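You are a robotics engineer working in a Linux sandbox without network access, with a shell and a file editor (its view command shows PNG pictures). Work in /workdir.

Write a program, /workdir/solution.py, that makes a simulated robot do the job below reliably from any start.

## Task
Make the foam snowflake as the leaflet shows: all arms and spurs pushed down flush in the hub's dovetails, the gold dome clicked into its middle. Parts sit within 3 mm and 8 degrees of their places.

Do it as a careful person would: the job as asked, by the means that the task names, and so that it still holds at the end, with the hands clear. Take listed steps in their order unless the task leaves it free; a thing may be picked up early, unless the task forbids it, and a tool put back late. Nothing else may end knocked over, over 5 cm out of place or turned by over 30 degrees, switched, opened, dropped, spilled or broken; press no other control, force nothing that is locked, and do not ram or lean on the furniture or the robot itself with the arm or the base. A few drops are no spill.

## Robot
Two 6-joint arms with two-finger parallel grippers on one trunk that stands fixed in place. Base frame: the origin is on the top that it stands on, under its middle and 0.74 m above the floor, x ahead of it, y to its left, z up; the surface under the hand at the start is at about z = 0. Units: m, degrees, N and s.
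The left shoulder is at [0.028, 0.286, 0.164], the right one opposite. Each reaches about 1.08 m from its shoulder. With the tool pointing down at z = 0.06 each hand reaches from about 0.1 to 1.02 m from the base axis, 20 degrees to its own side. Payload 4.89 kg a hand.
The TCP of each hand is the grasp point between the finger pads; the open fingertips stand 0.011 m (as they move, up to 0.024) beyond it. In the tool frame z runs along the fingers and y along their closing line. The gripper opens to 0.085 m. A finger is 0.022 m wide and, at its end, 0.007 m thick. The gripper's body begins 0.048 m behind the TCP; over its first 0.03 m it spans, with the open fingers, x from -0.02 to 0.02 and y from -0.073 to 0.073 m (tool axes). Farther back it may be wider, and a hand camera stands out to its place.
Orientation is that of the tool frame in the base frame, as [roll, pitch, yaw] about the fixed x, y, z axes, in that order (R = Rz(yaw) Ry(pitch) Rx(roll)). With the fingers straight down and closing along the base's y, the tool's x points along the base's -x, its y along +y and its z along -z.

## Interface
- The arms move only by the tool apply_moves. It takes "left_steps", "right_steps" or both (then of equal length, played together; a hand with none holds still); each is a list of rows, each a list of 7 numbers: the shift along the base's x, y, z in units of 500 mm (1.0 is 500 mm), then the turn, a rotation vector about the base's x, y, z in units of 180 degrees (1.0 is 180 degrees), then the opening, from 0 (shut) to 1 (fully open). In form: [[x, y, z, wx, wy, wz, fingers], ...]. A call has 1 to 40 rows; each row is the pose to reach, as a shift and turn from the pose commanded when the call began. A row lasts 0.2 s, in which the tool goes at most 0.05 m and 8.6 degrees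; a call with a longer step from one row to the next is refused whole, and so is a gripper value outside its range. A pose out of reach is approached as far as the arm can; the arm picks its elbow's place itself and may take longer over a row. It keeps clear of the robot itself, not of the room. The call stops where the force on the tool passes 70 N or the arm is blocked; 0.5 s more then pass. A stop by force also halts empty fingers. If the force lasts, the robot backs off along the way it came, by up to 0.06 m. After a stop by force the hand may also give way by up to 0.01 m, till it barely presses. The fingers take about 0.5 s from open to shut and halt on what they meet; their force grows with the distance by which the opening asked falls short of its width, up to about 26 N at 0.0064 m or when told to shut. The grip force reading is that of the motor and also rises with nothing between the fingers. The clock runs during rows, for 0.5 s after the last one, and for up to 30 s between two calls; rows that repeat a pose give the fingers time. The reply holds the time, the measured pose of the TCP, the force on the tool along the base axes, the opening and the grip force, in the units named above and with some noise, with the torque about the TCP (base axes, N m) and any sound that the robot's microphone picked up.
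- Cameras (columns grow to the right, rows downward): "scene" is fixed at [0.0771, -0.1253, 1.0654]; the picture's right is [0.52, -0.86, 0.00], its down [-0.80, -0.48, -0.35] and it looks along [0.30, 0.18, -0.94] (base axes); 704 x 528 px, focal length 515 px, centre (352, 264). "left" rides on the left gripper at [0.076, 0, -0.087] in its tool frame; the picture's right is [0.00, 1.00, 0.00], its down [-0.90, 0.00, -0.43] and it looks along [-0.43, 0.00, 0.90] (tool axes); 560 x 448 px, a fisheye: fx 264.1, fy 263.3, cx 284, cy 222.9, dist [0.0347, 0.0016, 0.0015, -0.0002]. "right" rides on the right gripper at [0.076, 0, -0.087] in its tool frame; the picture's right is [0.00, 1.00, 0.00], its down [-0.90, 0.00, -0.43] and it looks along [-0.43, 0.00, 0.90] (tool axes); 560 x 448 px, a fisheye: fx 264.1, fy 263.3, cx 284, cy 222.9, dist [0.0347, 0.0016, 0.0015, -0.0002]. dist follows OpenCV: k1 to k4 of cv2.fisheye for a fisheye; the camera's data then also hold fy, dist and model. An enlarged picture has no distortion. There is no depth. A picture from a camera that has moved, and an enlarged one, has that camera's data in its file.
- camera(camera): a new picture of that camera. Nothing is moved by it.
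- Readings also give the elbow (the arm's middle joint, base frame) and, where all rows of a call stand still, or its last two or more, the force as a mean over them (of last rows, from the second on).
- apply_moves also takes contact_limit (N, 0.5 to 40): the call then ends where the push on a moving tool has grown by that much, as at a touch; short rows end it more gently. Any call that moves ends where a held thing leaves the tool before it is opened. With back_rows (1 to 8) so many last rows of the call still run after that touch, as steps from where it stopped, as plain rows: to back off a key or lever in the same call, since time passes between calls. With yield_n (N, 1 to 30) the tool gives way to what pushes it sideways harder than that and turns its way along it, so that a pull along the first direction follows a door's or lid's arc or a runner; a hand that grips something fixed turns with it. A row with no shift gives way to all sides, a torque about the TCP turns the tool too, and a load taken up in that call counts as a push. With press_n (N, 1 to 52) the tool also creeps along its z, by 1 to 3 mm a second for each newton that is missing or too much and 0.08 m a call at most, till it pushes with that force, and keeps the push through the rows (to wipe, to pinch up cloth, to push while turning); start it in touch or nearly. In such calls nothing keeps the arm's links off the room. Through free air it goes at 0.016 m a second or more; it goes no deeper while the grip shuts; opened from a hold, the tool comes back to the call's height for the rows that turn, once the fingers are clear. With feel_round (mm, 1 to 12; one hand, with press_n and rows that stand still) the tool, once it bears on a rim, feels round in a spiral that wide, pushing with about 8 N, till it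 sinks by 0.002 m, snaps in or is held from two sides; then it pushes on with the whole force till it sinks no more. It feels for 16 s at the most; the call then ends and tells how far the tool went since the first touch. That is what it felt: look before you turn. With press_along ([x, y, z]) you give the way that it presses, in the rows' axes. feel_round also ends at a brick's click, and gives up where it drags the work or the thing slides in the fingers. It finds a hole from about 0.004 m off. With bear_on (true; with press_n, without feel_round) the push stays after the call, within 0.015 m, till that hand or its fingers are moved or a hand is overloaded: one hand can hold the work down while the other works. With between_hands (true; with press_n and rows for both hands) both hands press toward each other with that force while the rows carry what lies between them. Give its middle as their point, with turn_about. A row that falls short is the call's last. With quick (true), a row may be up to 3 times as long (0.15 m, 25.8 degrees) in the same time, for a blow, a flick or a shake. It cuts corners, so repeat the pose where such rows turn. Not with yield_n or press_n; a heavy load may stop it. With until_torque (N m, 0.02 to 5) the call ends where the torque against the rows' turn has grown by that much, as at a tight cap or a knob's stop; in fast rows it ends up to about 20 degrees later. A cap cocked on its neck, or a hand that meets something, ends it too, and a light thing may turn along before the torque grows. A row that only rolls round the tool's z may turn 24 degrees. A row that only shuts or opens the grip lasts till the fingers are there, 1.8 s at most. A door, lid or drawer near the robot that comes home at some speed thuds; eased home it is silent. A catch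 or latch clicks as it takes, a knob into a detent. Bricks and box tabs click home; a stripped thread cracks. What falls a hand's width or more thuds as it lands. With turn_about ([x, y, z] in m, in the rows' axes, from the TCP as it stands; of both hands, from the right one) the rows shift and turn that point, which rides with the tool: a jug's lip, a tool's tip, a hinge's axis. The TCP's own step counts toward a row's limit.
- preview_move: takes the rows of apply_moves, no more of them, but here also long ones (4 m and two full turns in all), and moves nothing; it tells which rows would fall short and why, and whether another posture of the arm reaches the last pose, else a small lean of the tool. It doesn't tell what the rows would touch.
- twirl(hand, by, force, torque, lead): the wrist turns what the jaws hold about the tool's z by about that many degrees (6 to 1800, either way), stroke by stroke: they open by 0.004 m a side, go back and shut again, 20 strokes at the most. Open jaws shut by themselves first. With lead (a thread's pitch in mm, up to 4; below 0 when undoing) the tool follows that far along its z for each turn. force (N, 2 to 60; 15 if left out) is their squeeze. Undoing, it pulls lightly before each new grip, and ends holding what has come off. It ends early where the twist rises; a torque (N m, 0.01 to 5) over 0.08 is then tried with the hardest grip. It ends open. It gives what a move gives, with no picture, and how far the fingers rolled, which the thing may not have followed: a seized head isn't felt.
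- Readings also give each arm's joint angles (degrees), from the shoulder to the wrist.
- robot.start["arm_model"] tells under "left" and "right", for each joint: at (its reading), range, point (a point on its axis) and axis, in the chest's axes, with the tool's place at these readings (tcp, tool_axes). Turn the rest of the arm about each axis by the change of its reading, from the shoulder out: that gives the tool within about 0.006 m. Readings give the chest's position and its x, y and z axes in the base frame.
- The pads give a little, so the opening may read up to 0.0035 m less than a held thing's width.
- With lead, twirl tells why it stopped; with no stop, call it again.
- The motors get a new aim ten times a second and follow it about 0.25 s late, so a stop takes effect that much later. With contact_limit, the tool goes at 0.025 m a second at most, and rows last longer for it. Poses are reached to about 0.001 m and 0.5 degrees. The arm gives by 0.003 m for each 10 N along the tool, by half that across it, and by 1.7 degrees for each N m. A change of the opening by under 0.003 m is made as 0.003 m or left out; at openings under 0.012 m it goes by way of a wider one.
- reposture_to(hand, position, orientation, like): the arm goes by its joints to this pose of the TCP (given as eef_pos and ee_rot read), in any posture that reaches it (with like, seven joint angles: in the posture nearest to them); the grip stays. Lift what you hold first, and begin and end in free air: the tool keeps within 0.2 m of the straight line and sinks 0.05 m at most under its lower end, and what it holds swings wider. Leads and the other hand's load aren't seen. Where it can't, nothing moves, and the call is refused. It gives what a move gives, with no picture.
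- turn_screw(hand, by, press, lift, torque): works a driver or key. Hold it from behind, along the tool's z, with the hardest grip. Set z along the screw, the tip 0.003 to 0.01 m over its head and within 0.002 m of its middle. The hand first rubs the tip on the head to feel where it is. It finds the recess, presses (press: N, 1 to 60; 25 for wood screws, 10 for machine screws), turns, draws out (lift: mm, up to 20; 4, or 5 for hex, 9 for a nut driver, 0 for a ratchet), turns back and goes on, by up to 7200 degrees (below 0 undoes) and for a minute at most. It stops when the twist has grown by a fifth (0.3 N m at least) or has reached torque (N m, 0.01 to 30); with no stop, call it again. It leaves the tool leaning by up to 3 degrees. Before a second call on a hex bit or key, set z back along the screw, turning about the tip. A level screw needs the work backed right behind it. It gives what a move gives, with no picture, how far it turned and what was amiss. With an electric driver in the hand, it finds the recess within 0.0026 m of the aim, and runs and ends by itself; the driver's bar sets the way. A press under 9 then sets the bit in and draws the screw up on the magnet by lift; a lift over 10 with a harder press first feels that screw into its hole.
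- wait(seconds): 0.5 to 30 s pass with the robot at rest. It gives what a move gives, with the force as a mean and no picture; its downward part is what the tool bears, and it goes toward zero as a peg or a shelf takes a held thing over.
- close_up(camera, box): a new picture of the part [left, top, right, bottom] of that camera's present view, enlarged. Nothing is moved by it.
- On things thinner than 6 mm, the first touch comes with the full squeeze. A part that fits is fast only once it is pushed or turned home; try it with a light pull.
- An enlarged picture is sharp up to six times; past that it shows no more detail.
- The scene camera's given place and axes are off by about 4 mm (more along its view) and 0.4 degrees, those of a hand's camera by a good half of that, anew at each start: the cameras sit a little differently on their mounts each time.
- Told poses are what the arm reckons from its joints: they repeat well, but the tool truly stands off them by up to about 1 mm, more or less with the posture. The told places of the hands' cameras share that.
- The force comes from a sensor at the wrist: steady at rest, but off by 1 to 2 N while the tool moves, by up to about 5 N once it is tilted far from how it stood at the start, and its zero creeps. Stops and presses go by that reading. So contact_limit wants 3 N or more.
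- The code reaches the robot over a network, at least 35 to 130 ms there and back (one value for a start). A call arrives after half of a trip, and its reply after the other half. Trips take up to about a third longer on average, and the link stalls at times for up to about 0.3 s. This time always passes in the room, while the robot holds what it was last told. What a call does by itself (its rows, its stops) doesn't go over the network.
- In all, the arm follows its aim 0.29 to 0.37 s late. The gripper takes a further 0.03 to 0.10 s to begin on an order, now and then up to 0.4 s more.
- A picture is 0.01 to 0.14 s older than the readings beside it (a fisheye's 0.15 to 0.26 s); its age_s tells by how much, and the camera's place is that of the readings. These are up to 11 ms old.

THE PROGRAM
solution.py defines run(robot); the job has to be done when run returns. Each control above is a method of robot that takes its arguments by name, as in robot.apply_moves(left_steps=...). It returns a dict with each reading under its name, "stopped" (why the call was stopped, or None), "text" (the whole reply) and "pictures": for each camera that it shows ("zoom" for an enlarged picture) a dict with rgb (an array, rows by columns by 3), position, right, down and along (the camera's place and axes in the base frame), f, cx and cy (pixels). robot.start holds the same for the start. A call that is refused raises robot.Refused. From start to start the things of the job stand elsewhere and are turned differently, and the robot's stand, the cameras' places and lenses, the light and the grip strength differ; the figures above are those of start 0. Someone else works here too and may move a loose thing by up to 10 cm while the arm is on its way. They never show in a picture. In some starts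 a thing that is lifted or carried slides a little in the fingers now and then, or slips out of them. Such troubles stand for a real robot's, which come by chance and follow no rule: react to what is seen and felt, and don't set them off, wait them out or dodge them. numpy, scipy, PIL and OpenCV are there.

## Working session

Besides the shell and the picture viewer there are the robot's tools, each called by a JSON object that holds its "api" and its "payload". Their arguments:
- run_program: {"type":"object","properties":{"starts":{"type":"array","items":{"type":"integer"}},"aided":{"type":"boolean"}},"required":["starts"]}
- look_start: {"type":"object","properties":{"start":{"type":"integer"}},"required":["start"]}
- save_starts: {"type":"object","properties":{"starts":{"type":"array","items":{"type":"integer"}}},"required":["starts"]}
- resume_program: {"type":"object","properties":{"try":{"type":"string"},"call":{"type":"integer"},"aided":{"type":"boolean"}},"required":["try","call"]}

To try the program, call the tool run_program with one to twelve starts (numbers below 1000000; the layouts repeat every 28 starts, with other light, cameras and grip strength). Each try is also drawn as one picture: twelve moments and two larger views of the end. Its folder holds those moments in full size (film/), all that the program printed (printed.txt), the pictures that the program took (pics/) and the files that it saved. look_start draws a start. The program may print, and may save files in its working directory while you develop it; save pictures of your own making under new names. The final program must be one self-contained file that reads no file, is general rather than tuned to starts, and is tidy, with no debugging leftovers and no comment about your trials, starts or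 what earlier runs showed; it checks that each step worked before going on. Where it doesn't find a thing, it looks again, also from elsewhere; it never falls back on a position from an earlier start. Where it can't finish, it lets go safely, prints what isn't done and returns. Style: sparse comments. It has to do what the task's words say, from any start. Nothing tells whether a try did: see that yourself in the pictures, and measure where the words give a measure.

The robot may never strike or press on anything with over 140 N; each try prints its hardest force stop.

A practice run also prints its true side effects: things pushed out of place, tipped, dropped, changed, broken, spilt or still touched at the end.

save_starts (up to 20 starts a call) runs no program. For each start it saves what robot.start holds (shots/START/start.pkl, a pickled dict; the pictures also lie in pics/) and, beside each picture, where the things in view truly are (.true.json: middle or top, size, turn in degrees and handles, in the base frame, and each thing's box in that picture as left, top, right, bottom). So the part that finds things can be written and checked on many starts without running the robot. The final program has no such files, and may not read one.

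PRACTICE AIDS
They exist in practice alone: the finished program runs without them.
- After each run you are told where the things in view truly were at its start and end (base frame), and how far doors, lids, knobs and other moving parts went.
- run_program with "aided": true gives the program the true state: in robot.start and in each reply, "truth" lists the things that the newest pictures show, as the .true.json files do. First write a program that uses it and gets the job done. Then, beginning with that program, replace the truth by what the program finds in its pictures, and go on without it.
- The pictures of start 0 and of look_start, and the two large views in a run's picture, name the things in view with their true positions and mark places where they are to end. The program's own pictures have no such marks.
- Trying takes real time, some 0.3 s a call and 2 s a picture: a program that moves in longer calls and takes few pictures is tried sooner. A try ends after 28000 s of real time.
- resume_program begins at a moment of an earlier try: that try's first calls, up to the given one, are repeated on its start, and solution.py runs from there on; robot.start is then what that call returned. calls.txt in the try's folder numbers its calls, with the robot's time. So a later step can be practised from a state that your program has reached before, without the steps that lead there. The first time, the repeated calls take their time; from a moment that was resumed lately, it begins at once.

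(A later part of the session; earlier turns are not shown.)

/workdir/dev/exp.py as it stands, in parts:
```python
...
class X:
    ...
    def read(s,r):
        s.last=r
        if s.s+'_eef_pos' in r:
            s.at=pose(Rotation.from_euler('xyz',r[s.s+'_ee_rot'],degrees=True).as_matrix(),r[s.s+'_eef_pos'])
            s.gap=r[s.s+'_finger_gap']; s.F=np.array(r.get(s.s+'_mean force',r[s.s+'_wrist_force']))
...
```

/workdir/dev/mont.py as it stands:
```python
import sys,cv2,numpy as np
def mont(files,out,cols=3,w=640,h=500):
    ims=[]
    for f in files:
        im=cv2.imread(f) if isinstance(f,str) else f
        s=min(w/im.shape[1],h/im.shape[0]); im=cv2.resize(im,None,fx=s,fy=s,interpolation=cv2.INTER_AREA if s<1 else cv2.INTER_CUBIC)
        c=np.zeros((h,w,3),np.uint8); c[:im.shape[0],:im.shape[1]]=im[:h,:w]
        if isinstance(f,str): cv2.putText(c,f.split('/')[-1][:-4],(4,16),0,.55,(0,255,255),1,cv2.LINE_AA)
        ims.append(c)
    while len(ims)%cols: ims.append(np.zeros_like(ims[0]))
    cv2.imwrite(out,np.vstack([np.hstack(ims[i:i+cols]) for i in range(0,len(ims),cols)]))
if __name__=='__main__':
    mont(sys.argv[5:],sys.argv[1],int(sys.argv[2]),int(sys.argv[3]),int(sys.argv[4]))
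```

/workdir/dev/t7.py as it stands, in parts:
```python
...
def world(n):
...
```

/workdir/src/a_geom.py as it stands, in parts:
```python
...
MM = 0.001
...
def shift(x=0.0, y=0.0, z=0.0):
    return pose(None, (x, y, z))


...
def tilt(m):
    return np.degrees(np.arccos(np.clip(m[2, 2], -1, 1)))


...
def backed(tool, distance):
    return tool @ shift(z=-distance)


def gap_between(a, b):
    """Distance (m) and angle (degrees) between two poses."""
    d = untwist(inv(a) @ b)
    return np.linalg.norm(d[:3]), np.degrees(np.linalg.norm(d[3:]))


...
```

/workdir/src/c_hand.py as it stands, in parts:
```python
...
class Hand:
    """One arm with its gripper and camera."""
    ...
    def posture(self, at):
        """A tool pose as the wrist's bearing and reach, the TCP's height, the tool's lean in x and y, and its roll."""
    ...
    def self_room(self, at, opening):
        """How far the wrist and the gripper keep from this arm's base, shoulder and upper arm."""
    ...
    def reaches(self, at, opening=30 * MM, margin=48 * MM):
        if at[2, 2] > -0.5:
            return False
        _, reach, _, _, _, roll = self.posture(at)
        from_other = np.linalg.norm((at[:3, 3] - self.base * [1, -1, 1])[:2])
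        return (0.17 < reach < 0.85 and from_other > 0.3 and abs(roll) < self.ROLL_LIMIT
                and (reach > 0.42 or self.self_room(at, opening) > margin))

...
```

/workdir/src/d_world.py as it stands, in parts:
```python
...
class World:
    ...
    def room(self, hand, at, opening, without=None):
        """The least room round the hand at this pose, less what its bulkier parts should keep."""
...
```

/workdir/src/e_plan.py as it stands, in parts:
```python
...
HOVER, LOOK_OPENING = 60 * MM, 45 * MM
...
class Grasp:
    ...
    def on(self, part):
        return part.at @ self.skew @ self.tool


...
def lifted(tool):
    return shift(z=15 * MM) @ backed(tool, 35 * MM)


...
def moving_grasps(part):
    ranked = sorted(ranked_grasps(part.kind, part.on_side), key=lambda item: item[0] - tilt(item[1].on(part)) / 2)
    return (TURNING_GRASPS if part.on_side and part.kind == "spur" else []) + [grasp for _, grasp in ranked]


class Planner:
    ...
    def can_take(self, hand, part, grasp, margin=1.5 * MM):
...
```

{"api": "run_program", "payload": {"starts": [109,137,165,193], "aided": true}}

```text
start 109: the program ran to its end; ended at 806 s after 517 calls; force stops 0; side effects: none; picture: runs/025_start109/film.png
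truly, at the start (base frame, m): snowflake arm middle [0.24, 0.401, 0.022], turned 91.0 degrees; snowflake spur middle [0.176, 0.407, 0.022], turned 96.0 degrees; snowflake arm middle [0.204, -0.212, 0.022], turned 3.0 degrees; snowflake spur middle [0.128, -0.062, 0.01], turned 121.0 degrees; snowflake arm middle [0.36, 0.471, 0.022], turned 74.0 degrees; snowflake spur middle [0.15, 0.251, 0.01], turned -119.0 degrees; snowflake arm middle [0.199, 0.085, 0.022], turned -169.0 degrees; snowflake spur middle [0.433, 0.128, 0.022], turned -59.0 degrees; snowflake arm middle [0.418, 0.259, 0.022], turned -15.0 degrees; snowflake spur middle [0.245, 0.253, 0.022], turned 33.0 degrees; snowflake arm middle [0.442, -0.214, 0.022], turned -151.0 degrees; snowflake spur middle [0.322, -0.183, 0.022], turned -152.0 degrees; centre dome middle [0.483, -0.124, 0.028], turned 88.0 degrees; snowflake leaflet middle [0.586, 0.13, 0.145], turned -90.0 degrees; snowflake hub middle [0.327, 0.13, 0.022], turned -90.0 degrees; snowflake kit board middle [0.429, 0.13, 0.012], turned -90.0 degrees
truly, at the end (base frame, m): snowflake arm middle [0.327, 0.223, 0.022], turned 90.0 degrees; snowflake spur middle [0.258, 0.13, 0.022], turned 180.0 degrees; snowflake arm middle [0.247, 0.084, 0.022], turned -151.0 degrees; snowflake spur middle [0.293, 0.19, 0.022], turned 120.0 degrees; snowflake arm middle [0.407, 0.176, 0.022], turned 30.0 degrees; snowflake spur middle [0.362, 0.19, 0.022], turned 60.0 degrees; snowflake arm middle [0.247, 0.176, 0.022], turned 150.0 degrees; snowflake spur middle [0.292, 0.07, 0.022], turned -120.0 degrees; snowflake arm middle [0.407, 0.084, 0.022], turned -30.0 degrees; snowflake spur middle [0.397, 0.13, 0.022], turned 0.0 degrees; snowflake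 arm middle [0.327, 0.038, 0.022], turned -90.0 degrees; snowflake spur middle [0.362, 0.07, 0.022], turned -60.0 degrees; centre dome middle [0.327, 0.13, 0.038], turned 118.0 degrees
Looking again: no spur is to be had.
Looking again: the arm fell short.
The snowflake is complete.

start 137: the program ran to its end; ended at 784 s after 522 calls; force stops 0; side effects: none; picture: runs/025_start137/film.png
truly, at the start (base frame, m): snowflake arm middle [0.24, 0.401, 0.022], turned 91.0 degrees; snowflake spur middle [0.176, 0.407, 0.022], turned 96.0 degrees; snowflake arm middle [0.204, -0.212, 0.022], turned 3.0 degrees; snowflake spur middle [0.128, -0.062, 0.01], turned 121.0 degrees; snowflake arm middle [0.36, 0.471, 0.022], turned 74.0 degrees; snowflake spur middle [0.15, 0.251, 0.01], turned -119.0 degrees; snowflake arm middle [0.199, 0.085, 0.022], turned -169.0 degrees; snowflake spur middle [0.433, 0.128, 0.022], turned -59.0 degrees; snowflake arm middle [0.418, 0.259, 0.022], turned -15.0 degrees; snowflake spur middle [0.245, 0.253, 0.022], turned 33.0 degrees; snowflake arm middle [0.442, -0.214, 0.022], turned -151.0 degrees; snowflake spur middle [0.322, -0.183, 0.022], turned -152.0 degrees; centre dome middle [0.483, -0.124, 0.028], turned 88.0 degrees; snowflake leaflet middle [0.586, 0.13, 0.145], turned -90.0 degrees; snowflake kit board middle [0.429, 0.13, 0.012], turned -90.0 degrees; snowflake hub middle [0.327, 0.13, 0.022], turned -90.0 degrees
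truly, at the end (base frame, m): snowflake arm middle [0.247, 0.084, 0.022], turned -150.0 degrees; snowflake spur middle [0.258, 0.13, 0.022], turned -180.0 degrees; snowflake arm middle [0.327, 0.223, 0.022], turned 90.0 degrees; snowflake spur middle [0.292, 0.19, 0.022], turned 121.0 degrees; snowflake arm middle [0.407, 0.176, 0.022], turned 30.0 degrees; snowflake spur middle [0.362, 0.19, 0.022], turned 59.0 degrees; snowflake arm middle [0.247, 0.177, 0.022], turned 150.0 degrees; snowflake spur middle [0.292, 0.07, 0.022], turned -120.0 degrees; snowflake arm middle [0.407, 0.084, 0.022], turned -30.0 degrees; snowflake spur middle [0.396, 0.13, 0.022], turned 0.0 degrees; snowflake arm middle [0.327, 0.039, 0.022], turned -90.0 degrees; snowflake spur middle [0.362, 0.07, 0.022], turned -61.0 degrees; centre dome middle [0.327, 0.13, 0.038], turned 118.0 degrees
Looking again: the arm fell short.
The snowflake is complete.

start 165: the program ran to its end; ended at 775 s after 504 calls; force stops 0; side effects: none; picture: runs/025_start165/film.png
truly, at the start (base frame, m): snowflake arm middle [0.24, 0.401, 0.022], turned 91.0 degrees; snowflake spur middle [0.176, 0.407, 0.022], turned 96.0 degrees; snowflake arm middle [0.204, -0.212, 0.022], turned 3.0 degrees; snowflake spur middle [0.128, -0.062, 0.01], turned 121.0 degrees; snowflake arm middle [0.36, 0.471, 0.022], turned 74.0 degrees; snowflake spur middle [0.15, 0.251, 0.01], turned -119.0 degrees; snowflake arm middle [0.199, 0.085, 0.022], turned -169.0 degrees; snowflake spur middle [0.433, 0.128, 0.022], turned -59.0 degrees; snowflake arm middle [0.418, 0.259, 0.022], turned -15.0 degrees; snowflake spur middle [0.245, 0.253, 0.022], turned 33.0 degrees; snowflake arm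 middle [0.442, -0.214, 0.022], turned -151.0 degrees; snowflake spur middle [0.322, -0.183, 0.022], turned -152.0 degrees; centre dome middle [0.483, -0.124, 0.028], turned 88.0 degrees; snowflake leaflet middle [0.586, 0.13, 0.145], turned -90.0 degrees; snowflake kit board middle [0.429, 0.13, 0.012], turned -90.0 degrees; snowflake hub middle [0.327, 0.13, 0.022], turned -90.0 degrees
truly, at the end (base frame, m): snowflake arm middle [0.407, 0.176, 0.022], turned 30.0 degrees; snowflake spur middle [0.258, 0.13, 0.022], turned -180.0 degrees; snowflake arm middle [0.247, 0.084, 0.022], turned -150.0 degrees; snowflake spur middle [0.293, 0.19, 0.022], turned 120.0 degrees; snowflake arm middle [0.327, 0.222, 0.022], turned 90.0 degrees; snowflake spur middle [0.362, 0.19, 0.022], turned 60.0 degrees; snowflake arm middle [0.247, 0.177, 0.022], turned 150.0 degrees; snowflake spur middle [0.293, 0.07, 0.022], turned -120.0 degrees; snowflake arm middle [0.407, 0.084, 0.022], turned -30.0 degrees; snowflake spur middle [0.397, 0.13, 0.022], turned 0.0 degrees; snowflake arm middle [0.327, 0.038, 0.022], turned -90.0 degrees; snowflake spur middle [0.362, 0.07, 0.022], turned -60.0 degrees; centre dome middle [0.327, 0.13, 0.038], turned 118.0 degrees
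Looking again: no spur is to be had.
Looking again: the arm fell short.
The snowflake is complete.

start 193: the program ran to its end; ended at 748 s after 513 calls; force stops 0; side effects: none; picture: runs/025_start193/film.png
truly, at the start (base frame, m): snowflake arm middle [0.24, 0.401, 0.022], turned 91.0 degrees; snowflake spur middle [0.176, 0.407, 0.022], turned 96.0 degrees; snowflake arm middle [0.204, -0.212, 0.022], turned 3.0 degrees; snowflake spur middle [0.128, -0.062, 0.01], turned 121.0 degrees; snowflake arm middle [0.36, 0.471, 0.022], turned 74.0 degrees; snowflake spur middle [0.15, 0.251, 0.01], turned -119.0 degrees; snowflake arm middle [0.199, 0.085, 0.022], turned -169.0 degrees; snowflake spur middle [0.433, 0.128, 0.022], turned -59.0 degrees; snowflake arm middle [0.418, 0.259, 0.022], turned -15.0 degrees; snowflake spur middle [0.245, 0.253, 0.022], turned 33.0 degrees; snowflake arm middle [0.442, -0.214, 0.022], turned -151.0 degrees; snowflake spur middle [0.322, -0.183, 0.022], turned -152.0 degrees; centre dome middle [0.483, -0.124, 0.028], turned 88.0 degrees; snowflake leaflet middle [0.586, 0.13, 0.145], turned -90.0 degrees; snowflake hub middle [0.327, 0.13, 0.022], turned -90.0 degrees; snowflake kit board middle [0.429, 0.13, 0.012], turned -90.0 degrees
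truly, at the end (base frame, m): snowflake arm middle [0.247, 0.084, 0.022], turned -150.0 degrees; snowflake spur middle [0.258, 0.13, 0.022], turned 180.0 degrees; snowflake arm middle [0.327, 0.223, 0.022], turned 90.0 degrees; snowflake spur middle [0.292, 0.19, 0.022], turned 120.0 degrees; snowflake arm middle [0.407, 0.177, 0.022], turned 30.0 degrees; snowflake spur middle [0.362, 0.19, 0.022], turned 60.0 degrees; snowflake arm middle [0.248, 0.176, 0.022], turned 150.0 degrees; snowflake spur middle [0.292, 0.07, 0.022], turned -120.0 degrees; snowflake arm middle [0.407, 0.084, 0.022], turned -30.0 degrees; snowflake spur middle [0.397, 0.13, 0.022], turned 0.0 degrees; snowflake arm middle [0.327, 0.038, 0.022], turned -90.0 degrees; snowflake spur middle [0.362, 0.07, 0.022], turned -61.0 degrees; centre dome middle [0.327, 0.13, 0.038], turned 118.0 degrees
Looking again: the spur is not where it was.
Looking again: the arm fell short.
The snowflake is complete.
```

```bash
cd /workdir; cp dev/final_024.py solution.py; python dev/sum.py runs/025_*; for s in 109 165; do n=$(grep -n "no spur is" runs/025_start$s/log.txt | head -1 | cut -d: -f1); echo == $s; sed -n "1,$((n+60))p" runs/025_start$s/log.txt | grep -E "PLAN|survey|SETBACK|identify|preview|again" | cut -c1-230; done
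```

```text
025_start109 t 806 Fmax 4 load 0.67/0.86 hub 0.82/0.88 again 0.18/0.98
   lS8 lS0 rS4 lS10 lA> lS> lS2 (pv) lA> (pv) lA> (pv) 
   !!line 298: no spur is to be had
   lS> 
   !!line 373: the arm fell short
   * lS> * lS6 lA11 lA3 lA1 rA5 rA9 rA> * rA7 rD12 rD12 * ~snap {felt 0.2}
025_start137 t 784 Fmax 3 load 0.61/0.84 hub 0.83/0.88 again 0.03/0.96
   lS8 lS0 lS0 rS4 lS10 (pv) (pv) (pv) lA> (pv) (pv) (pv) lS> (pv) (pv) (pv) lS> lS2 (pv) (pv) (pv) (pv) (pv) lS> rS4 lS> 
   !!line 336: the arm fell short
   lS> lS6 lA11 lA1 rA5 rA9 rA> rA3 lA> lA7 rD12 * ~snap {felt -0.2}
025_start165 t 775 Fmax 4 load 0.63/0.87 hub 0.80/0.89 again 0.80/0.96
   lS8 lS0 rS4 lS10 lA> lS> lS2 (pv) lA> (pv) 
   !!line 301: no spur is to be had
   lS> 
   !!line 368: the arm fell short
   lS> lS6 lA11 lA1 lA3 * rA5 rA9 rA> rA7 rD12 * ~snap {felt 0.3}
025_start193 t 748 Fmax 8 load 0.63/0.86 hub 0.81/0.88 again 0.00/0.97
   lS8 lS0 rS4 
   !!line 171: the spur is not where it was
   rS4 {bottomed 3.1} lS10 lA> lS> lS> * lS2 lS> lS> 
   !!line 389: the arm fell short
   lS6 lA11 lA1 rA5 rA9 rA> rA3 lA> lA7 rD12 * ~snap {felt 0.3}
== 109
  48 identify spur [133.68 -55.31  28.  ] 0.00 
  48 identify spur [432.96 130.07  28.  ] 0.92 [435.83 127.54  22.  ] rpy [  0.     0.   -58.44]TRUE [433. 128.  22.] yaw -59 tilt 0 seen-true [ 2.83 -0.46  0.  ]
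  48 identify spur [392.93 172.14  28.  ] 0.00 
  48 identify spur [154.13 249.28  28.  ] 0.92 [151.92 249.34  10.  ] rpy [   0.     0.  -119.1]TRUE [150. 251.  10.] yaw -119 tilt 0 seen-true [ 1.92 -1.66  0.  ]
  48 identify spur [246.08 250.68  28.  ] 0.92 [246.39 251.87  22.  ] rpy [ 0.    0.   33.84]TRUE [245. 253.  22.] yaw 33 tilt 0 seen-true [ 1.39 -1.13  0.  ]
  48 identify spur [176.11 402.24  28.  ] 0.98 [176.63 403.83  22.  ] rpy [ 0.    0.   96.08]TRUE [176. 407.  22.] yaw 96 tilt 0 seen-true [ 0.63 -3.17  0.  ]
  48 identify arm [200.41  84.27  28.  ] 0.96 [201.18  83.66  22.  ] rpy [   0.      0.   -168.82]TRUE [199.  85.  22.] yaw -169 tilt 0 seen-true [ 2.18 -1.34  0.  ]
  48 identify arm [409.72 265.43  28.  ] 0.93 [419.35 258.6   22.  ] rpy [  0.     0.   -14.44]TRUE [418. 259.  22.] yaw -15 tilt 0 seen-true [ 1.35 -0.4   0.  ]
  48 identify arm [240.33 401.4   28.  ] 0.90 [240.22 398.64  22.  ] rpy [ 0.  0. 91.]TRUE [240. 401.  22.] yaw 91 tilt 0 seen-true [ 0.22 -2.36  0.  ]
  48 identify arm [360.13 472.14  28.  ] 0.96 [359.56 468.32  22.  ] rpy [ 0.    0.   73.93]TRUE [360. 471.  22.] yaw 74 tilt 0 seen-true [-0.44 -2.68  0.  ]
  48 identify dome [ 487.98 -124.14   28.  ] 0.98 [ 489.41 -126.7    30.  ] rpy [0. 0. 0.]TRUE [ 483. -124.   28.] yaw 88 tilt 0 seen-true [ 6.41 -2.7   0.  ]
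  48 identify spur [133.68 -55.31  28.  ] 0.00 
  48 identify spur [392.93 172.14  28.  ] 0.00 
  59 identify spur [403.81 146.61  28.  ] 0.21 [429.43 151.99  22.94] rpy [ -5.32   9.01 139.61]TRUE [433. 128.  22.] yaw -59 tilt 0 seen-true [-3.57 23.99  0.94]
  59 identify arm [157.   379.07  28.  ] 0.22 [149.03 371.48  26.45] rpy [ 26.96   2.65 129.15]TRUE [240. 401.  22.] yaw 91 tilt 0 seen-true [-90.97 -29.52   4.45]
  64 identify spur [402.93 148.29  28.  ] 0.08 [379.83 167.97  30.  ] rpy [-29.4   17.02 -73.41]TRUE [433. 128.  22.] yaw -59 tilt 0 seen-true [-53.17  39.97   8.  ]
  64 identify arm [696.15 517.2   28.  ] 0.25 [741.03 509.04  27.36] rpy [-18.99  16.82  22.75]TRUE [360. 471.  22.] yaw 74 tilt 0 seen-true [381.03  38.04   5.36]
  75 identify spur [ 319.77 -177.76   28.  ] 0.99 [ 320.94 -182.03   22.  ] rpy [   0.      0.   -151.85]TRUE [ 322. -183.   22.] yaw -152 tilt 0 seen-true [-1.06  0.97  0.  ]
  75 identify spur [130.69 -58.35  28.  ] 0.91 [127.87 -61.33  10.  ] rpy [  0.     0.   121.22]TRUE [128. -62.  10.] yaw 121 tilt 0 seen-true [-0.13  0.67 -0.  ]
  75 identify arm [ 437.07 -211.46   28.  ] 0.98 [ 440.52 -212.98   22.  ] rpy [   0.      0.   -151.02]TRUE [ 442. -214.   22.] yaw -151 tilt 0 seen-true [-1.48  1.02  0.  ]
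  75 identify arm [ 206.26 -208.36   28.  ] 0.96 [ 203.8  -211.24   22.  ] rpy [0.   0.   3.08]TRUE [ 204. -212.   22.] yaw 3 tilt 0 seen-true [-0.2   0.76  0.  ]
  75 survey [] ['spur', 'spur', 'spur', 'spur', 'arm', 'arm', 'arm', 'arm', 'dome', 'spur', 'spur', 'arm', 'arm'] missing []
  83 PLAN left spur [435.83 127.54  22.  ] rpy [  0.     0.   -58.44] slot 8 lean 0 roll 0 w 16 skew 0 
  87    again spur [-1.31 -0.87  0.08] rpy [-0.34 -0.32 -0.01] TRUE [433. 128.  22.] yaw -59 tilt 0 seen-true [1.4  0.2  0.15] 0.99
 111 PLAN left spur [246.39 251.87  22.  ] rpy [ 0.    0.   33.84] slot 0 lean 0 roll 0 w 16 skew 0 
 119    again spur [0.23 1.21 0.23] rpy [-0.41 -0.17  0.02] TRUE [245. 253.  22.] yaw 34 tilt 0 seen-true [0.91 0.01 0.27] 0.99
 149 PLAN right spur [127.87 -61.33  10.  ] rpy [  0.     0.   121.22] slot 4 lean 0 roll 0 w 16 skew 0 
 154    again spur [-0.67  0.05 -0.29] rpy [-0.11  0.17  0.01] TRUE [128. -62.  10.] yaw 121 tilt 0 seen-true [ 0.17  0.07 -0.33] 0.98
 185 PLAN left spur [ 320.94 -182.03   22.  ] rpy [   0.      0.   -151.85] slot 10 lean 0 roll 0 w 16 skew 0 
 193    again spur [-1.54  2.24  0.12] rpy [-0.19 -0.07  0.17] TRUE [ 322. -183.   22.] yaw -152 tilt 0 seen-true [ 1.37 -0.32  0.14] 1.00
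 218 PLAN left arm [201.18  83.66  22.  ] rpy [   0.      0.   -168.82] slot None lean 0 roll 0 w 18 skew 0 [191.33 -91.93  22.  ] rpy [ 0.  0. 60.]
 224    again arm [ 0.9  -1.08 -0.24] rpy [-0.21 -0.04 -0.03] TRUE [199.  85.  22.] yaw -169 tilt 0 seen-true [ 1.08 -0.43 -0.22] 0.95
 249 PLAN left spur [151.92 249.34  10.  ] rpy [   0.     0.  -119.1] slot None lean 24 roll 0 w 16 skew 0 [314.96 339.66  22.  ] rpy [0. 0. 0.]
 258    again spur [-0.97 -1.65 -0.47] rpy [-0.68 -1.17  0.18] TRUE [150. 251.  10.] yaw -119 tilt 0 seen-true [ 0.99 -0.03 -0.2 ] 1.00
 279 PLAN left spur [327.96 339.66  22.  ] rpy [0. 0. 0.] slot 2 lean 0 roll 0 w 16 skew 0 
 282    again spur [ 0.28  0.08 -0.2 ] rpy [-0.31 -0.26  0.15] TRUE [327. 340.  22.] yaw 0 tilt 0 seen-true [ 1.25 -0.23 -0.14] 0.99
 307 preview left left hand would fall short: row 8 (row 8: the arm would meet the robot's body; short by 0.005 m and 0.0 degrees; another posture of the arm reaches the last pose)
 307 PLAN left arm [240.22 398.64  22.  ] rpy [ 0.  0. 91.] slot None lean 36 roll 0 w 18 skew 0 [319.07 341.52  22.  ] rpy [  0.   0. 150.]
 313    again arm [ 2.14  0.05 -0.15] rpy [-0.52 -0.   -0.15] TRUE [240. 401.  22.] yaw 91 tilt 0 seen-true [ 0.23 -0.22 -0.15] 0.95
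 313 preview left left hand would fall short: row 11 (row 11: the arm would meet the robot's body; short by 0.006 m and 0.0 degrees; another posture of the arm reaches the last pose)
 313 PLAN left arm [240.23 400.49  22.  ] rpy [ 0.    0.   90.85] slot None lean 36 roll 0 w 18 skew 0 [319.07 341.52  22.  ] rpy [  0.   0. 150.]
 317    again arm [ 0.19  0.16 -0.14] rpy [-0.51 -0.03 -0.01] TRUE [240. 401.  22.] yaw 91 tilt 0 seen-true [ 0.08 -0.31 -0.12] 0.93
 337 preview left left hand would fall short: row 11 (row 11: the arm would meet the robot's body; short by 0.005 m and 0.0 degrees; another posture of the arm reaches the last pose)
 337 SETBACK no spur is to be had
 350 identify spur [393.23 168.02  28.  ] 0.00 
 350 identify spur [176.04 402.14  28.  ] 0.98 [176.69 404.03  22.  ] rpy [ 0.    0.   96.09]TRUE [176. 407.  22.] yaw 96 tilt 0 seen-true [ 0.69 -2.97  0.  ]
 350 identify arm [213.62 -58.96  28.  ] 0.86 [213.  -62.5  22. ] rpy [ 0.    0.   59.88]TRUE [210. -60.  22.] yaw 60 tilt 0 seen-true [ 3.  -2.5  0. ]
 350 identify arm [409.77 265.06  28.  ] 0.94 [419.32 258.62  22.  ] rpy [  0.     0.   -14.45]TRUE [418. 259.  22.] yaw -15 tilt 0 seen-true [ 1.32 -0.38  0.  ]
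 350 identify arm [284.38 360.77  28.  ] 0.94 [287.54 358.1   22.  ] rpy [  0.     0.   149.94]TRUE [287. 360.  22.] yaw 150 tilt 0 seen-true [ 0.54 -1.9   0.  ]
 350 identify arm [152.34 357.83  28.  ] 0.43 [162.91 324.05  28.89] rpy [ 98.32 -23.09  86.99]TRUE [287. 360.  22.] yaw 150 tilt 0 seen-true [-124.09  -35.95    6.89]
 350 identify arm [360.24 472.37  28.  ] 0.95 [359.69 468.57  22.  ] rpy [ 0.    0.   73.93]TRUE [360. 471.  22.] yaw 74 tilt 0 seen-true [-0.31 -2.43  0.  ]
 350 identify dome [ 487.78 -124.25   28.  ] 0.95 [ 489.18 -126.73   30.  ] rpy [ 0.  0. -0.]TRUE [ 483. -124.   28.] yaw 88 tilt 0 seen-true [ 6.18 -2.73  0.  ]
 350 identify arm [152.34 357.83  28.  ] 0.42 [162.61 322.59  26.81] rpy [ 90.    -0.   -89.63]TRUE [287. 360.  22.] yaw 150 tilt 0 seen-true [-124.39  -37.41    4.81]
 360 identify arm [159.02 279.64  28.  ] 0.33 [149.87 246.69  25.34] rpy [-2.25  6.58 63.6 ]TRUE [287. 360.  22.] yaw 150 tilt 0 seen-true [-137.13 -113.31    3.34]
 360 identify arm [156.89 379.78  28.  ] 0.19 [150.13 370.57  25.76] rpy [ 23.3    3.79 131.53]TRUE [287. 360.  22.] yaw 150 tilt 0 seen-true [-136.87   10.57    3.76]
 365 identify arm [695.06 516.42  28.  ] 0.00 
== 165
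  48 identify spur [130.17 -50.46  28.  ] 0.00 
  48 identify spur [428.88 131.39  28.  ] 0.95 [431.5  128.89  22.  ] rpy [  0.     0.   -58.89]TRUE [433. 128.  22.] yaw -59 tilt 0 seen-true [-1.5   0.89  0.  ]
  48 identify spur [396.14 174.63  28.  ] 0.00 
  48 identify spur [151.74 251.8   28.  ] 0.81 [148.7  253.54   8.99] rpy [  -5.67    1.97 -120.07]TRUE [150. 251.  10.] yaw -119 tilt 0 seen-true [-1.3   2.54 -1.01]
  48 identify spur [244.07 252.82  28.  ] 0.88 [244.36 254.24  22.  ] rpy [ 0.    0.   33.41]TRUE [245. 253.  22.] yaw 33 tilt 0 seen-true [-0.64  1.24  0.  ]
  48 identify spur [175.19 405.83  28.  ] 0.98 [175.56 408.4   22.  ] rpy [ 0.    0.   95.64]TRUE [176. 407.  22.] yaw 96 tilt 0 seen-true [-0.44  1.4   0.  ]
  48 identify arm [197.02  87.47  28.  ] 0.98 [197.92  86.75  22.  ] rpy [   0.      0.   -169.26]TRUE [199.  85.  22.] yaw -169 tilt 0 seen-true [-1.08  1.75  0.  ]
  48 identify arm [409.02 266.27  28.  ] 0.93 [417.22 259.59  22.  ] rpy [  0.     0.   -14.89]TRUE [418. 259.  22.] yaw -15 tilt 0 seen-true [-0.78  0.59  0.  ]
  48 identify arm [152.44 357.71  28.  ] 0.41 [161.23 349.11  28.42] rpy [ 81.19  21.5  -93.29]TRUE [240. 401.  22.] yaw 91 tilt 0 seen-true [-78.77 -51.89   6.42]
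  48 identify arm [239.49 405.07  28.  ] 0.89 [239.49 402.29  22.  ] rpy [ 0.    0.   90.57]TRUE [240. 401.  22.] yaw 91 tilt 0 seen-true [-0.51  1.29  0.  ]
  48 identify arm [361.44 476.04  28.  ] 0.96 [360.33 471.71  22.  ] rpy [ 0.   0.  73.5]TRUE [360. 471.  22.] yaw 74 tilt 0 seen-true [0.33 0.71 0.  ]
  48 identify dome [ 479.08 -119.25   28.  ] 1.00 [ 480.02 -121.05   30.  ] rpy [ 0.  0. -0.]TRUE [ 483. -124.   28.] yaw 88 tilt 0 seen-true [-2.98  2.95 -0.  ]
  48 identify spur [130.17 -50.46  28.  ] 0.00 
  48 identify spur [396.14 174.63  28.  ] 0.00 
  48 identify arm [152.44 357.71  28.  ] 0.44 [161.12 351.    27.35] rpy [ 81.06  23.56 -93.67]TRUE [240. 401.  22.] yaw 91 tilt 0 seen-true [-78.88 -50.     5.35]
  62 identify spur [163.44 173.01  28.  ] 0.00 
  62 identify arm [166.85 228.83  28.  ] 0.00 
  62 identify arm [155.08 380.75  28.  ] 0.13 [155.13 410.82  39.04] rpy [ -6.95  -1.95 -61.96]TRUE [240. 401.  22.] yaw 91 tilt 0 seen-true [-84.87   9.82  17.04]
  68 identify spur [399.46 150.05  28.  ] 0.21 [431.61 148.99  28.71] rpy [ 16.72 -13.93 152.52]TRUE [433. 128.  22.] yaw -59 tilt 0 seen-true [-1.39 20.99  6.71]
  79 identify spur [ 319.14 -177.8    28.  ] 0.99 [ 320.57 -181.3    22.  ] rpy [   0.      0.   -151.72]TRUE [ 322. -183.   22.] yaw -152 tilt 0 seen-true [-1.43  1.7   0.  ]
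  79 identify spur [131.01 -58.24  28.  ] 0.89 [128.01 -61.19  10.  ] rpy [  0.    0.  121.2]TRUE [128. -62.  10.] yaw 121 tilt 0 seen-true [0.01 0.81 0.  ]
  79 identify arm [ 435.61 -211.67   28.  ] 0.95 [ 439.46 -211.96   22.  ] rpy [   0.      0.   -151.03]TRUE [ 442. -214.   22.] yaw -151 tilt 0 seen-true [-2.54  2.04  0.  ]
  79 identify arm [ 206.34 -208.35   28.  ] 0.93 [ 203.77 -210.49   22.  ] rpy [0.   0.   2.93]TRUE [ 204. -212.   22.] yaw 3 tilt 0 seen-true [-0.23  1.51  0.  ]
  79 survey [] ['spur', 'spur', 'spur', 'spur', 'arm', 'arm', 'arm', 'arm', 'dome', 'spur', 'spur', 'arm', 'arm'] missing []
  86 PLAN left spur [431.5  128.89  22.  ] rpy [  0.     0.   -58.89] slot 8 lean 0 roll 0 w 16 skew 0 
  91    again spur [0.46 0.23 0.07] rpy [ 0.17  0.28 -0.03] TRUE [433. 128.  22.] yaw -59 tilt 0 seen-true [-1.07  0.62  0.01] 1.00
 115 PLAN left spur [244.36 254.24  22.  ] rpy [ 0.    0.   33.41] slot 0 lean 0 roll 0 w 16 skew 0 
 123    again spur [-0.49 -0.42  0.11] rpy [ 0.1   0.01 -0.02] TRUE [245. 253.  22.] yaw 34 tilt 0 seen-true [-0.81  0.61  0.1 ] 0.98
 152 PLAN right spur [128.01 -61.19  10.  ] rpy [  0.    0.  121.2] slot 4 lean 0 roll 0 w 16 skew 0 
 157    again spur [-1.28 -0.06  0.18] rpy [0.16 0.31 0.01] TRUE [128. -62.  10.] yaw 121 tilt 0 seen-true [ 0.72 -0.26  0.11] 1.00
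 189 PLAN left spur [ 320.57 -181.3    22.  ] rpy [   0.      0.   -151.72] slot 10 lean 0 roll 0 w 16 skew 0 
 196    again spur [0.18 1.04 0.25] rpy [ 0.13  0.32 -0.51] TRUE [ 322. -183.   22.] yaw -152 tilt 0 seen-true [-1.16  0.79  0.18] 0.96
 222 PLAN left arm [197.92  86.75  22.  ] rpy [   0.      0.   -169.26] slot None lean 0 roll 0 w 18 skew 0 [188.32 -90.31  22.  ] rpy [ 0.  0. 60.]
 227    again arm [-0.19  0.75  0.03] rpy [ 0.14  0.26 -0.05] TRUE [199.  85.  22.] yaw -169 tilt 0 seen-true [-0.77  1.08 -0.13] 0.96
 252 PLAN left spur [148.7  253.54   8.99] rpy [  -5.67    1.97 -120.07] slot None lean 27 roll 0 w 16 skew 0 [313.64 340.77  22.  ] rpy [0. 0. 0.]
 260    again spur [0.61 1.13 0.9 ] rpy [ 4.77 -2.76  0.3 ] TRUE [150. 251.  10.] yaw -119 tilt 0 seen-true [-0.46  1.31  0.37] 0.80
 281 PLAN left spur [326.64 340.77  22.  ] rpy [0. 0. 0.] slot 2 lean 0 roll 0 w 16 skew 0 
 284    again spur [ 0.22 -0.28  0.09] rpy [0.22 0.16 0.56] TRUE [327. 340.  22.] yaw 1 tilt 0 seen-true [-0.14  0.62  0.06] 1.00
 310 preview left left hand would fall short: row 8 (row 8: the arm would meet the robot's body; short by 0.005 m and 0.0 degrees; another posture of the arm reaches the last pose)
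 310 PLAN left arm [239.49 402.29  22.  ] rpy [ 0.    0.   90.57] slot None lean 36 roll 0 w 18 skew 0 [306.66 324.79  22.  ] rpy [ 0.  0. 90.]
 316    again arm [-0.92  0.08 -0.07] rpy [0.04 0.12 0.1 ] TRUE [240. 401.  22.] yaw 91 tilt 0 seen-true [-0.65  0.36 -0.15] 0.93
 334 preview left left hand would fall short: row 11 (row 11: the arm would meet the robot's body; short by 0.005 m and 0.0 degrees; another posture of the arm reaches the last pose)
 334 SETBACK no spur is to be had
 346 identify spur [394.2  171.09  28.  ] 0.00 
 346 identify spur [175.3  406.75  28.  ] 0.98 [175.71 408.42  22.  ] rpy [ 0.    0.   95.64]TRUE [176. 407.  22.] yaw 96 tilt 0 seen-true [-0.29  1.42  0.  ]
 346 identify arm [207.29 -53.49  28.  ] 0.84 [206.22 -57.27  22.  ] rpy [ 0.    0.   59.98]TRUE [207. -59.  22.] yaw 60 tilt 0 seen-true [-0.78  1.73  0.  ]
 346 identify arm [409.27 266.6   28.  ] 0.94 [417.35 259.65  22.  ] rpy [  0.     0.   -14.88]TRUE [418. 259.  22.] yaw -15 tilt 0 seen-true [-0.65  0.65  0.  ]
 346 identify arm [306.78 365.46  28.  ] 0.89 [306.55 362.57  22.  ] rpy [ 0.    0.   90.16]TRUE [307. 362.  22.] yaw 90 tilt 0 seen-true [-0.45  0.57  0.  ]
 346 identify arm [361.86 476.87  28.  ] 0.96 [360.45 471.76  22.  ] rpy [ 0.    0.   73.49]TRUE [360. 471.  22.] yaw 74 tilt 0 seen-true [0.45 0.76 0.  ]
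 346 identify dome [ 479.42 -119.35   28.  ] 0.99 [ 480.35 -121.27   30.  ] rpy [ 0.  0. -0.]TRUE [ 483. -124.   28.] yaw 88 tilt 0 seen-true [-2.65  2.73 -0.  ]
 353 identify arm [154.65 280.07  28.  ] 0.24 [161.49 265.93  26.97] rpy [14.97  1.13 83.63]TRUE [307. 362.  22.] yaw 90 tilt 0 seen-true [-145.51  -96.07    4.97]
 353 identify arm [155.79 380.55  28.  ] 0.07 [154.   406.26  28.01] rpy [  1.09  -1.3  -71.4 ]TRUE [307. 362.  22.] yaw 90 tilt 0 seen-true [-153.     44.26    6.01]
 368 identify arm [ 436.4  -211.21   28.  ] 0.96 [ 439.83 -211.6    22.  ] rpy [   0.      0.   -151.03]TRUE [ 442. -214.   22.] yaw -151 tilt 0 seen-true [-2.17  2.4   0.  ]
 368 identify arm [ 206.76 -208.18   28.  ] 0.94 [ 204.34 -210.14   22.  ] rpy [0. 0. 3.]TRUE [ 204. -212.   22.] yaw 3 tilt 0 seen-true [0.34 1.86 0.  ]
 368 survey [0, 2, 4, 8, 10] ['spur', 'arm', 'arm', 'arm', 'arm', 'dome', 'arm', 'arm'] missing []
 376 PLAN left spur [175.71 408.42  22.  ] rpy [ 0.    0.   95.64] slot None lean 48 roll 0 w 54 skew 0 [393.66 360.71  22.  ] rpy [0. 0. 0.]
```

```bash
cd /workdir; for s in 137 193; do n=$(grep -n "fell short" runs/025_start$s/log.txt | head -1 | cut -d: -f1); echo == $s; sed -n "$((n-12)),$((n+10))p" runs/025_start$s/log.txt | grep -v " pic " | cut -c1-200; done
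```

```text
== 137
 357    hub [326.88 130.29  22.07] rpy [ 0.09  0.06 -0.02] TRUE [327. 130.  22.] yaw -90 tilt 0 seen-true [-0.12  0.29  0.07] 0.87
 357    seat 4 [-0.36  0.3   0.96] rpy [0.29 0.15 0.24] TRUE [292. 190.  22.] yaw 120 tilt 0 seen-true [ 0.23 -0.35  1.13] 0.83
 365    mv r [ 349.7 -600.1  340.2] err [ 0.3 -0.1 -0.2 -0.1 -0.3  0.2] F [ 0.4  0.5 -0.5] gap 49.6 
 365 PLAN left spur [176.83 405.88  22.  ] rpy [ 0.    0.   95.73] slot None lean 36 roll 0 w 54 skew 0 [314.36 339.72  22.  ] rpy [0. 0. 0.]
 369    mv l [295.8 497.  210.3] err [ 0.7   0.1  -0.36  0.17 -0.1   0.1 ] F [-0.7  0.6 -0.9] gap 68.8 
 374    mv l [218.2 409.4  87.2] err [-0.2   0.63  0.05 -0.02 -0.1   0.11] F [-0.6  1.6 -0.9] gap 68.8 
 374    again spur [ 0.76  0.8  -0.31] rpy [ 0.37 -0.2  -0.13] TRUE [176. 407.  22.] yaw 96 tilt 0 seen-true [-0.02 -0.44 -0.26] 0.99
 375    mv l [200.6 408.7  63. ] err [ 0.05  0.26 -0.22 -0.1  -0.1   0.  ] F [-0.3  1.4 -0.8] gap 68.8 
 377    mv l [183.3 407.4  38.4] err [ 0.48 -0.13 -0.12 -0.1  -0.1   0.  ] F [-0.4  1.1 -0.6] gap 68.8 
 379    mv l [183.2 407.   39. ] err [ 0.02  0.26 -0.53  0.   -0.1   0.  ] F [-0.4  1.5 -0.8] gap 30.4 
 380    mv l [183.2 407.   39. ] err [ 8.83  0.26 46.61  0.   -0.1   0.  ] F [-0.2  1.5 -0.9] gap 30.4 
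 380 SETBACK the arm fell short
 382    mv l [209.9 409.3  76.9] err [-0.68  0.32 -0.41  0.    0.    0.  ] F [-0.6  1.9 -1.6] gap 30.4 
 384    mv l [231.1 486.7  83.4] err [-0.85 -0.5  -0.71  0.04 -0.   -0.08] F [ 0.1  1.  -1.4] gap 30.4 
 388    mv l [212.9 496.5  38.9] err [-0.23  0.11  0.3   0.04 -0.   -0.08] F [ 0.   1.3 -1.4] gap 30.4 
 389    mv l [212.9 496.5  38.9] err [-0.23  0.11  0.3   0.04 -0.   -0.08] F [-0.3  1.1 -1.4] gap 62.0 
 391    mv l [230.9 485.8  67.5] err [-0.1   0.38 -0.14  0.14 -0.   -0.08] F [-0.2  1.2 -1.7] gap 62.0 
 392    mv l [230.9 485.9  67.4] err [-0.08  0.29 -0.03  0.04 -0.   -0.08] F [ 0.   1.1 -2. ] gap 62.0 
 398    mv l [376.9 130.  250.5] err [-0.02 -0.29 -0.5   0.1   0.3  -0.1 ] F [0.3 0.  0.4] gap 85.2 
 398    hub [327.45 129.34  21.98] rpy [-0.15 -0.12 -0.05] TRUE [327. 130.  22.] yaw -90 tilt 0 seen-true [ 0.45 -0.66 -0.02] 0.89
== 193
 352    mv l [218.8 411.1  87.2] err [-0.06  0.09 -0.05  0.07  0.2  -0.04] F [-0.2  0.7  0.2] gap 68.4 
 352    again spur [-0.07  0.93  0.27] rpy [0.23 0.14 0.14] TRUE [176. 407.  22.] yaw 96 tilt 0 seen-true [ 0.36 -0.01  0.24] 0.97
 352 PLAN left spur [175.94 406.95  22.  ] rpy [ 0.    0.   95.69] slot None lean 48 roll 0 w 54 skew 0 [314.95 359.69  22.  ] rpy [0. 0. 0.]
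 356    mv l [236.9 412.6  94.9] err [ 0.09 -0.07  0.07  0.11 -0.12 -0.13] F [-0.4  1.3  0.5] gap 68.4 
 360    mv l [230.  412.4  78.1] err [ 0.44  0.07 -0.43 -0.07  0.    0.06] F [-0.4  1.4  0.5] gap 68.4 
 360    again spur [-0.29 -0.13  0.17] rpy [-0.1   0.01 -0.19] TRUE [176. 407.  22.] yaw 96 tilt 0 seen-true [ 0.13 -0.32  0.17] 0.99
 360    mv l [208.3 409.9  57.2] err [-0.4   0.12 -0.14  0.15  0.1  -0.13] F [-0.1  1.1  0.6] gap 68.4 
 363    mv l [185.7 407.5  37.3] err [ 0.02 -0.1   0.07  0.15  0.   -0.13] F [0.1 1.  0.3] gap 68.4 
 364    mv l [186.  407.4  37.8] err [ 0.19 -0.23 -0.48  0.07  0.1  -0.06] F [0.2 1.3 0.6] gap 31.9 
 365    mv l [186.  407.4  37.8] err [-10.95  -0.23  44.55   0.07   0.1   -0.06] F [0.1 1.1 0.6] gap 31.9 
 365 SETBACK the arm fell short
 367    mv l [220.5 411.   70.3] err [ 1.03  0.22 -0.32  0.    0.    0.  ] F [-0.2  1.  -0.1] gap 31.9 
 372    mv l [327.3 323.9  76.8] err [ 0.53 -0.65 -0.25 -0.23 -0.1  -0.07] F [0.6 0.3 1.9] gap 31.9 
 376    mv l [328.  350.   37.8] err [ 0.16  0.05  0.2  -0.23 -0.1  -0.07] F [0.3 0.5 2.1] gap 31.9 
 377    mv l [328.  350.   37.8] err [ 0.16  0.05  0.2  -0.23 -0.1  -0.07] F [0.5 0.6 2.1] gap 61.9 
 379    mv l [327.5 324.4  61.3] err [ 0.49 -0.45  0.45 -0.33 -0.1  -0.07] F [0.1 0.8 1.7] gap 61.9 
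 380    mv l [327.7 324.4  61.8] err [ 0.86 -0.25  0.12 -0.23 -0.1  -0.07] F [0.1 0.6 1.7] gap 61.9 
 386    mv l [377.4 130.2 250.1] err [ 0.2  0.6 -0.1 -0.   0.  -0.1] F [0.  0.2 0.1] gap 84.7 
 386    hub [327.88 129.93  22.37] rpy [ 0.19 -0.19 -0.17] TRUE [327. 130.  22.] yaw -90 tilt 0 seen-true [ 0.88 -0.07  0.37] 0.90
```

```bash
cd /workdir; cat dev/t7.py; cat dev/lib.py | head -40; grep -h "preview" runs/0[12]*/log.txt | cut -c1-150 | sed -E 's/^ *[0-9]+ //; s/[0-9.]+/N/g' | sort | uniq -c | sort -rn | head; grep -c "preview" runs/019*/log.txt runs/02[235]*/log.txt | grep -v ":0"
```

```text
from lib import *
# offline planning over all layouts from the true places
def truth(n):
    T={}
    for cam in('scene','left','right'):
        for t in json.load(open(f'shots/{n}/pics/000_{cam}.true.json'))['things']: T[(t['name'],tuple(t['centre']))]=t
    return list(T.values())
def world(n):
    W=World(); T=truth(n)
    for t in T:
        if t['name']=='snowflake hub': W.hub=shift(*t['centre']); W.kit=shift(*t['centre'][:2])
    for t in T:
        k=t['name'].split()[-1]
        if k=='dome': W.loose.append(Part(k,shift(*t['centre'])@shift(z=-.006)))
        if k in('arm','spur'):
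            R=turn('z',t['yaw'])
            if t['tilt']>60: R=R@turn('x',90)
            elif t['tilt']>0:
                a=np.radians(t['tilt']); y=np.radians(t['yaw']); 
                R=turn('y',-t['tilt'])@turn('z',np.degrees(np.arctan2(np.sin(y)*np.cos(a),np.cos(y))))
            at=shift(*t['centre'])@R@shift(*-SHAPES[k].middle)
            at=shift(z=-W.height_over_ground(SHAPES[k],at))@at
            W.loose.append(Part(k,at))
    return W
def routable(P,plan):
    hand,grasp=plan.hand,plan.grasp; pick,place=grasp.on(plan.part),plan.goal@grasp.tool
    try:
        P.route(hand,shift(.35,.2*hand.side,.1)@FLIP,backed(pick,HOVER),max(grasp.opening,LOOK_OPENING)); P.route(hand,lifted(pick),lifted(place),grasp.width,(plan.part,inv(grasp.tool))); return True
    except Setback: print('(noroute)',end=''); return False
if __name__=='__main__':
  for n in map(int,sys.argv[1:]) if sys.argv[1:] else range(28):
    W=world(n); H=[Hand(None,s,{s+"_ee_rot":[180,0,180],s+"_eef_pos":[.4,0,.3]}) for s in('left','right')]; P=Planner(W,H); act=H[1]; out=[]; t0=time.time()
    for i in range(30):
        k=W.next_kind()
        if k is None: break
        p=next(filter(lambda p:routable(P,p),P.plans(k,act)),None)
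        if p is None: out.append(f'STUCK {k} '+str([(q.middle.round(3).tolist(),round(tilt(q.at))) for q in W.loose if q.kind==k])); break
        act=p.hand; W.loose.remove(p.part)
        if p.slot is None:
            W.loose.append(P.landing(p.part,p.grasp,p.goal)); out.append(f'[{act.name[0]} {p.part.kind} {p.part.middle[:2].round(2)} t{tilt(p.part.at):.0f} lean{180-tilt(p.grasp.on(p.part)):.0f} roll{p.grasp.roll} w{p.grasp.width*1000:.0f} sk{gap_between(np.eye(4),p.grasp.skew)[1]:.0f}]')
        else: W.seated.add(p.slot); out.append(act.name[0])
    print(n,len(truth(n)),'%.1fs'%(time.time()-t0),''.join(out))
import sys,glob,pickle,time,json
sys.path.insert(0,'/workdir/dev')
for _f in sorted(glob.glob('/workdir/src/*.py')): exec(compile(open(_f).read(),_f,'exec'))
from mont import mont
np.set_printoptions(precision=2,suppress=True,linewidth=160)
def L(f): return pickle.load(open(f,'rb'))
def draw(view,items,s=1,others=()):
    im=cv2.resize(view.rgb[:,:,::-1],None,fx=s,fy=s,interpolation=cv2.INTER_CUBIC)
    for k,(shape,at) in enumerate(items):
        o=[x for j,x in enumerate(items) if j!=k]+list(others)
        pts,t=view.visible_edges(shape,at,o)
        if len(pts)==0: continue
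        uv,n,off,w=view.find_edges(at,pts,t,3)
        ok=((w>.1)&(abs(off)<1.3)).any(1)
        for p,g in zip(uv,ok): cv2.circle(im,tuple(np.round(((p+.5)*s-.5)*16).astype(int).tolist()),20,(0,200,0) if g else (0,0,255),-1,cv2.LINE_AA,4)
    return im
def pp(m): 
    return f"{m[:3,3]*1000} rpy {Rotation.from_matrix(m[:3,:3]).as_euler('xyz',degrees=True)}"
def log(*a): print(*a)
def keep(*a): pass
def load(d,n):
    p=L(f'{d}/p{n:03d}.pkl'); boxes=[*finger_boxes(max(round(p["gap"]/MM)-2,0)),PALM]
    return View(p,p['mount'],[(b,p['tool']) for b in boxes])
def tr(*a): return ''
     46 preview right right hand would fall short: row N (row N: the arm would meet the robot's body; short by N m and N degrees; another posture
     33 preview left left hand would fall short: row N, N (row N: the arm would meet the robot's body; short by N m and N degrees; another posture 
     30 preview left left hand would fall short: row N, N, N (row N: the arm would meet the robot's body; short by N m and N degrees; another postu
     28 preview left left hand would fall short: row N (row N: the arm would meet the robot's body; short by N m and N degrees; another posture of 
     21 preview left left hand would fall short: row N, N (row N: the arm would meet the robot's body; short by N m and N degrees; another postu
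     18 preview right right hand would fall short: row N (row N: the arm would meet the robot's body; short by N m and N degrees; another posture o
     18 preview left left hand would fall short: row N (row N: the arm would meet the robot's body; short by N m and N degrees; another posture o
     11 preview left left hand would fall short: row N, N, N (row N: the arm would meet the robot's body; short by N m and N degrees; another post
     10 preview left left hand would fall short: row N, N, N, N (row N: the arm would meet the robot's body; short by N m and N degrees; another p
      9 preview left left hand would fall short: row N, N, N, N, N (row N: the arm would meet the robot's body; short by N m and N degrees; anot
runs/025_start109/log.txt:3
runs/025_start137/log.txt:14
runs/025_start165/log.txt:2
```

```bash
cd /workdir; cat > dev/t17.py <<'E'
from t7 import *
W=world(25); H=[Hand(None,s,{s+"_ee_rot":[180,0,180],s+"_eef_pos":[.4,0,.3]}) for s in('left','right')]; P=Planner(W,H); h=H[0]
part=min(W.loose,key=lambda p:np.linalg.norm(p.middle-[.176,.407,.022]))
arm=min(W.loose,key=lambda p:np.linalg.norm(p.middle-[.24,.401,.022]))
for rm in (0,1):
  if rm: W.loose.remove(arm)
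  print('arm removed',rm)
  for g in moving_grasps(part):
    t=g.on(part); wide=max(g.opening,LOOK_OPENING)
    if h.reaches(t,wide,40*MM) and W.room(h,t,g.width,part)>1.5*MM and all(W.room(h,backed(t,b),g.opening)>1.5*MM for b in (0,.012,.025,HOVER)):
        print('w%.0f lean %.0f roll %.0f skew %.0f'%(g.width*1000,180-tilt(t),np.degrees(h.posture(t)[5]),gap_between(np.eye(4),g.skew)[1]),t[:3,3]*1000,t[:3,2],'room',np.array([h.self_room(a,wide) for a in (t,shift(z=.015)@t,lifted(t),backed(t,HOVER))])*1000,P.can_take(h,part,g))
E
cd dev; PYTHONPATH=. python - <<'E'
import os; os.chdir('/workdir'); exec(open('dev/t17.py').read())
E
```

```text
Traceback (most recent call last):
  File "<stdin>", line 1, in <module>
  File "<string>", line 1, in <module>
  File "/workdir/dev/t7.py", line 1, in <module>
    from lib import *
  File "/workdir/dev/lib.py", line 3, in <module>
    for _f in sorted(glob.glob('/workdir/src/*.py')): exec(compile(open(_f).read(),_f,'exec'))
                                                      ~~~~^^^^^^^^^^^^^^^^^^^^^^^^^^^^^^^^^^^^
  File "/workdir/src/a_geom.py", line 8, in <module>
    import cv2
ModuleNotFoundError: No module named 'cv2'
```

```bash
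cd /workdir; python dev/t17.py
```

```text
arm removed 0
w54 lean 36 roll -159 skew 0 [182.4  407.67  38.58] [-0.58 -0.06 -0.81] room [47.42 43.84 52.56 66.57] False
w54 lean 48 roll 15 skew 0 [185.67 408.02  37.33] [-0.74 -0.08 -0.67] room [49.13 46.02 70.74 89.2 ] True
arm removed 1
w54 lean 36 roll -159 skew 0 [182.4  407.67  38.58] [-0.58 -0.06 -0.81] room [47.42 43.84 52.56 66.57] False
w54 lean 48 roll 15 skew 0 [185.67 408.02  37.33] [-0.74 -0.08 -0.67] room [49.13 46.02 70.74 89.2 ] True
w16 lean 48 roll 33 skew 30 [187.05 389.23  39.63] [-0.44  0.6  -0.67] room [40.18 36.99 57.57 73.99] False
w16 lean 49 roll 36 skew 30 [189.72 391.39  41.45] [-0.55  0.51 -0.66] room [41.93 39.09 62.46 80.11] False
w16 lean 39 roll 51 skew 30 [189.96 396.76  44.51] [-0.56  0.3  -0.78] room [41.58 39.16 60.35 75.87] False
```

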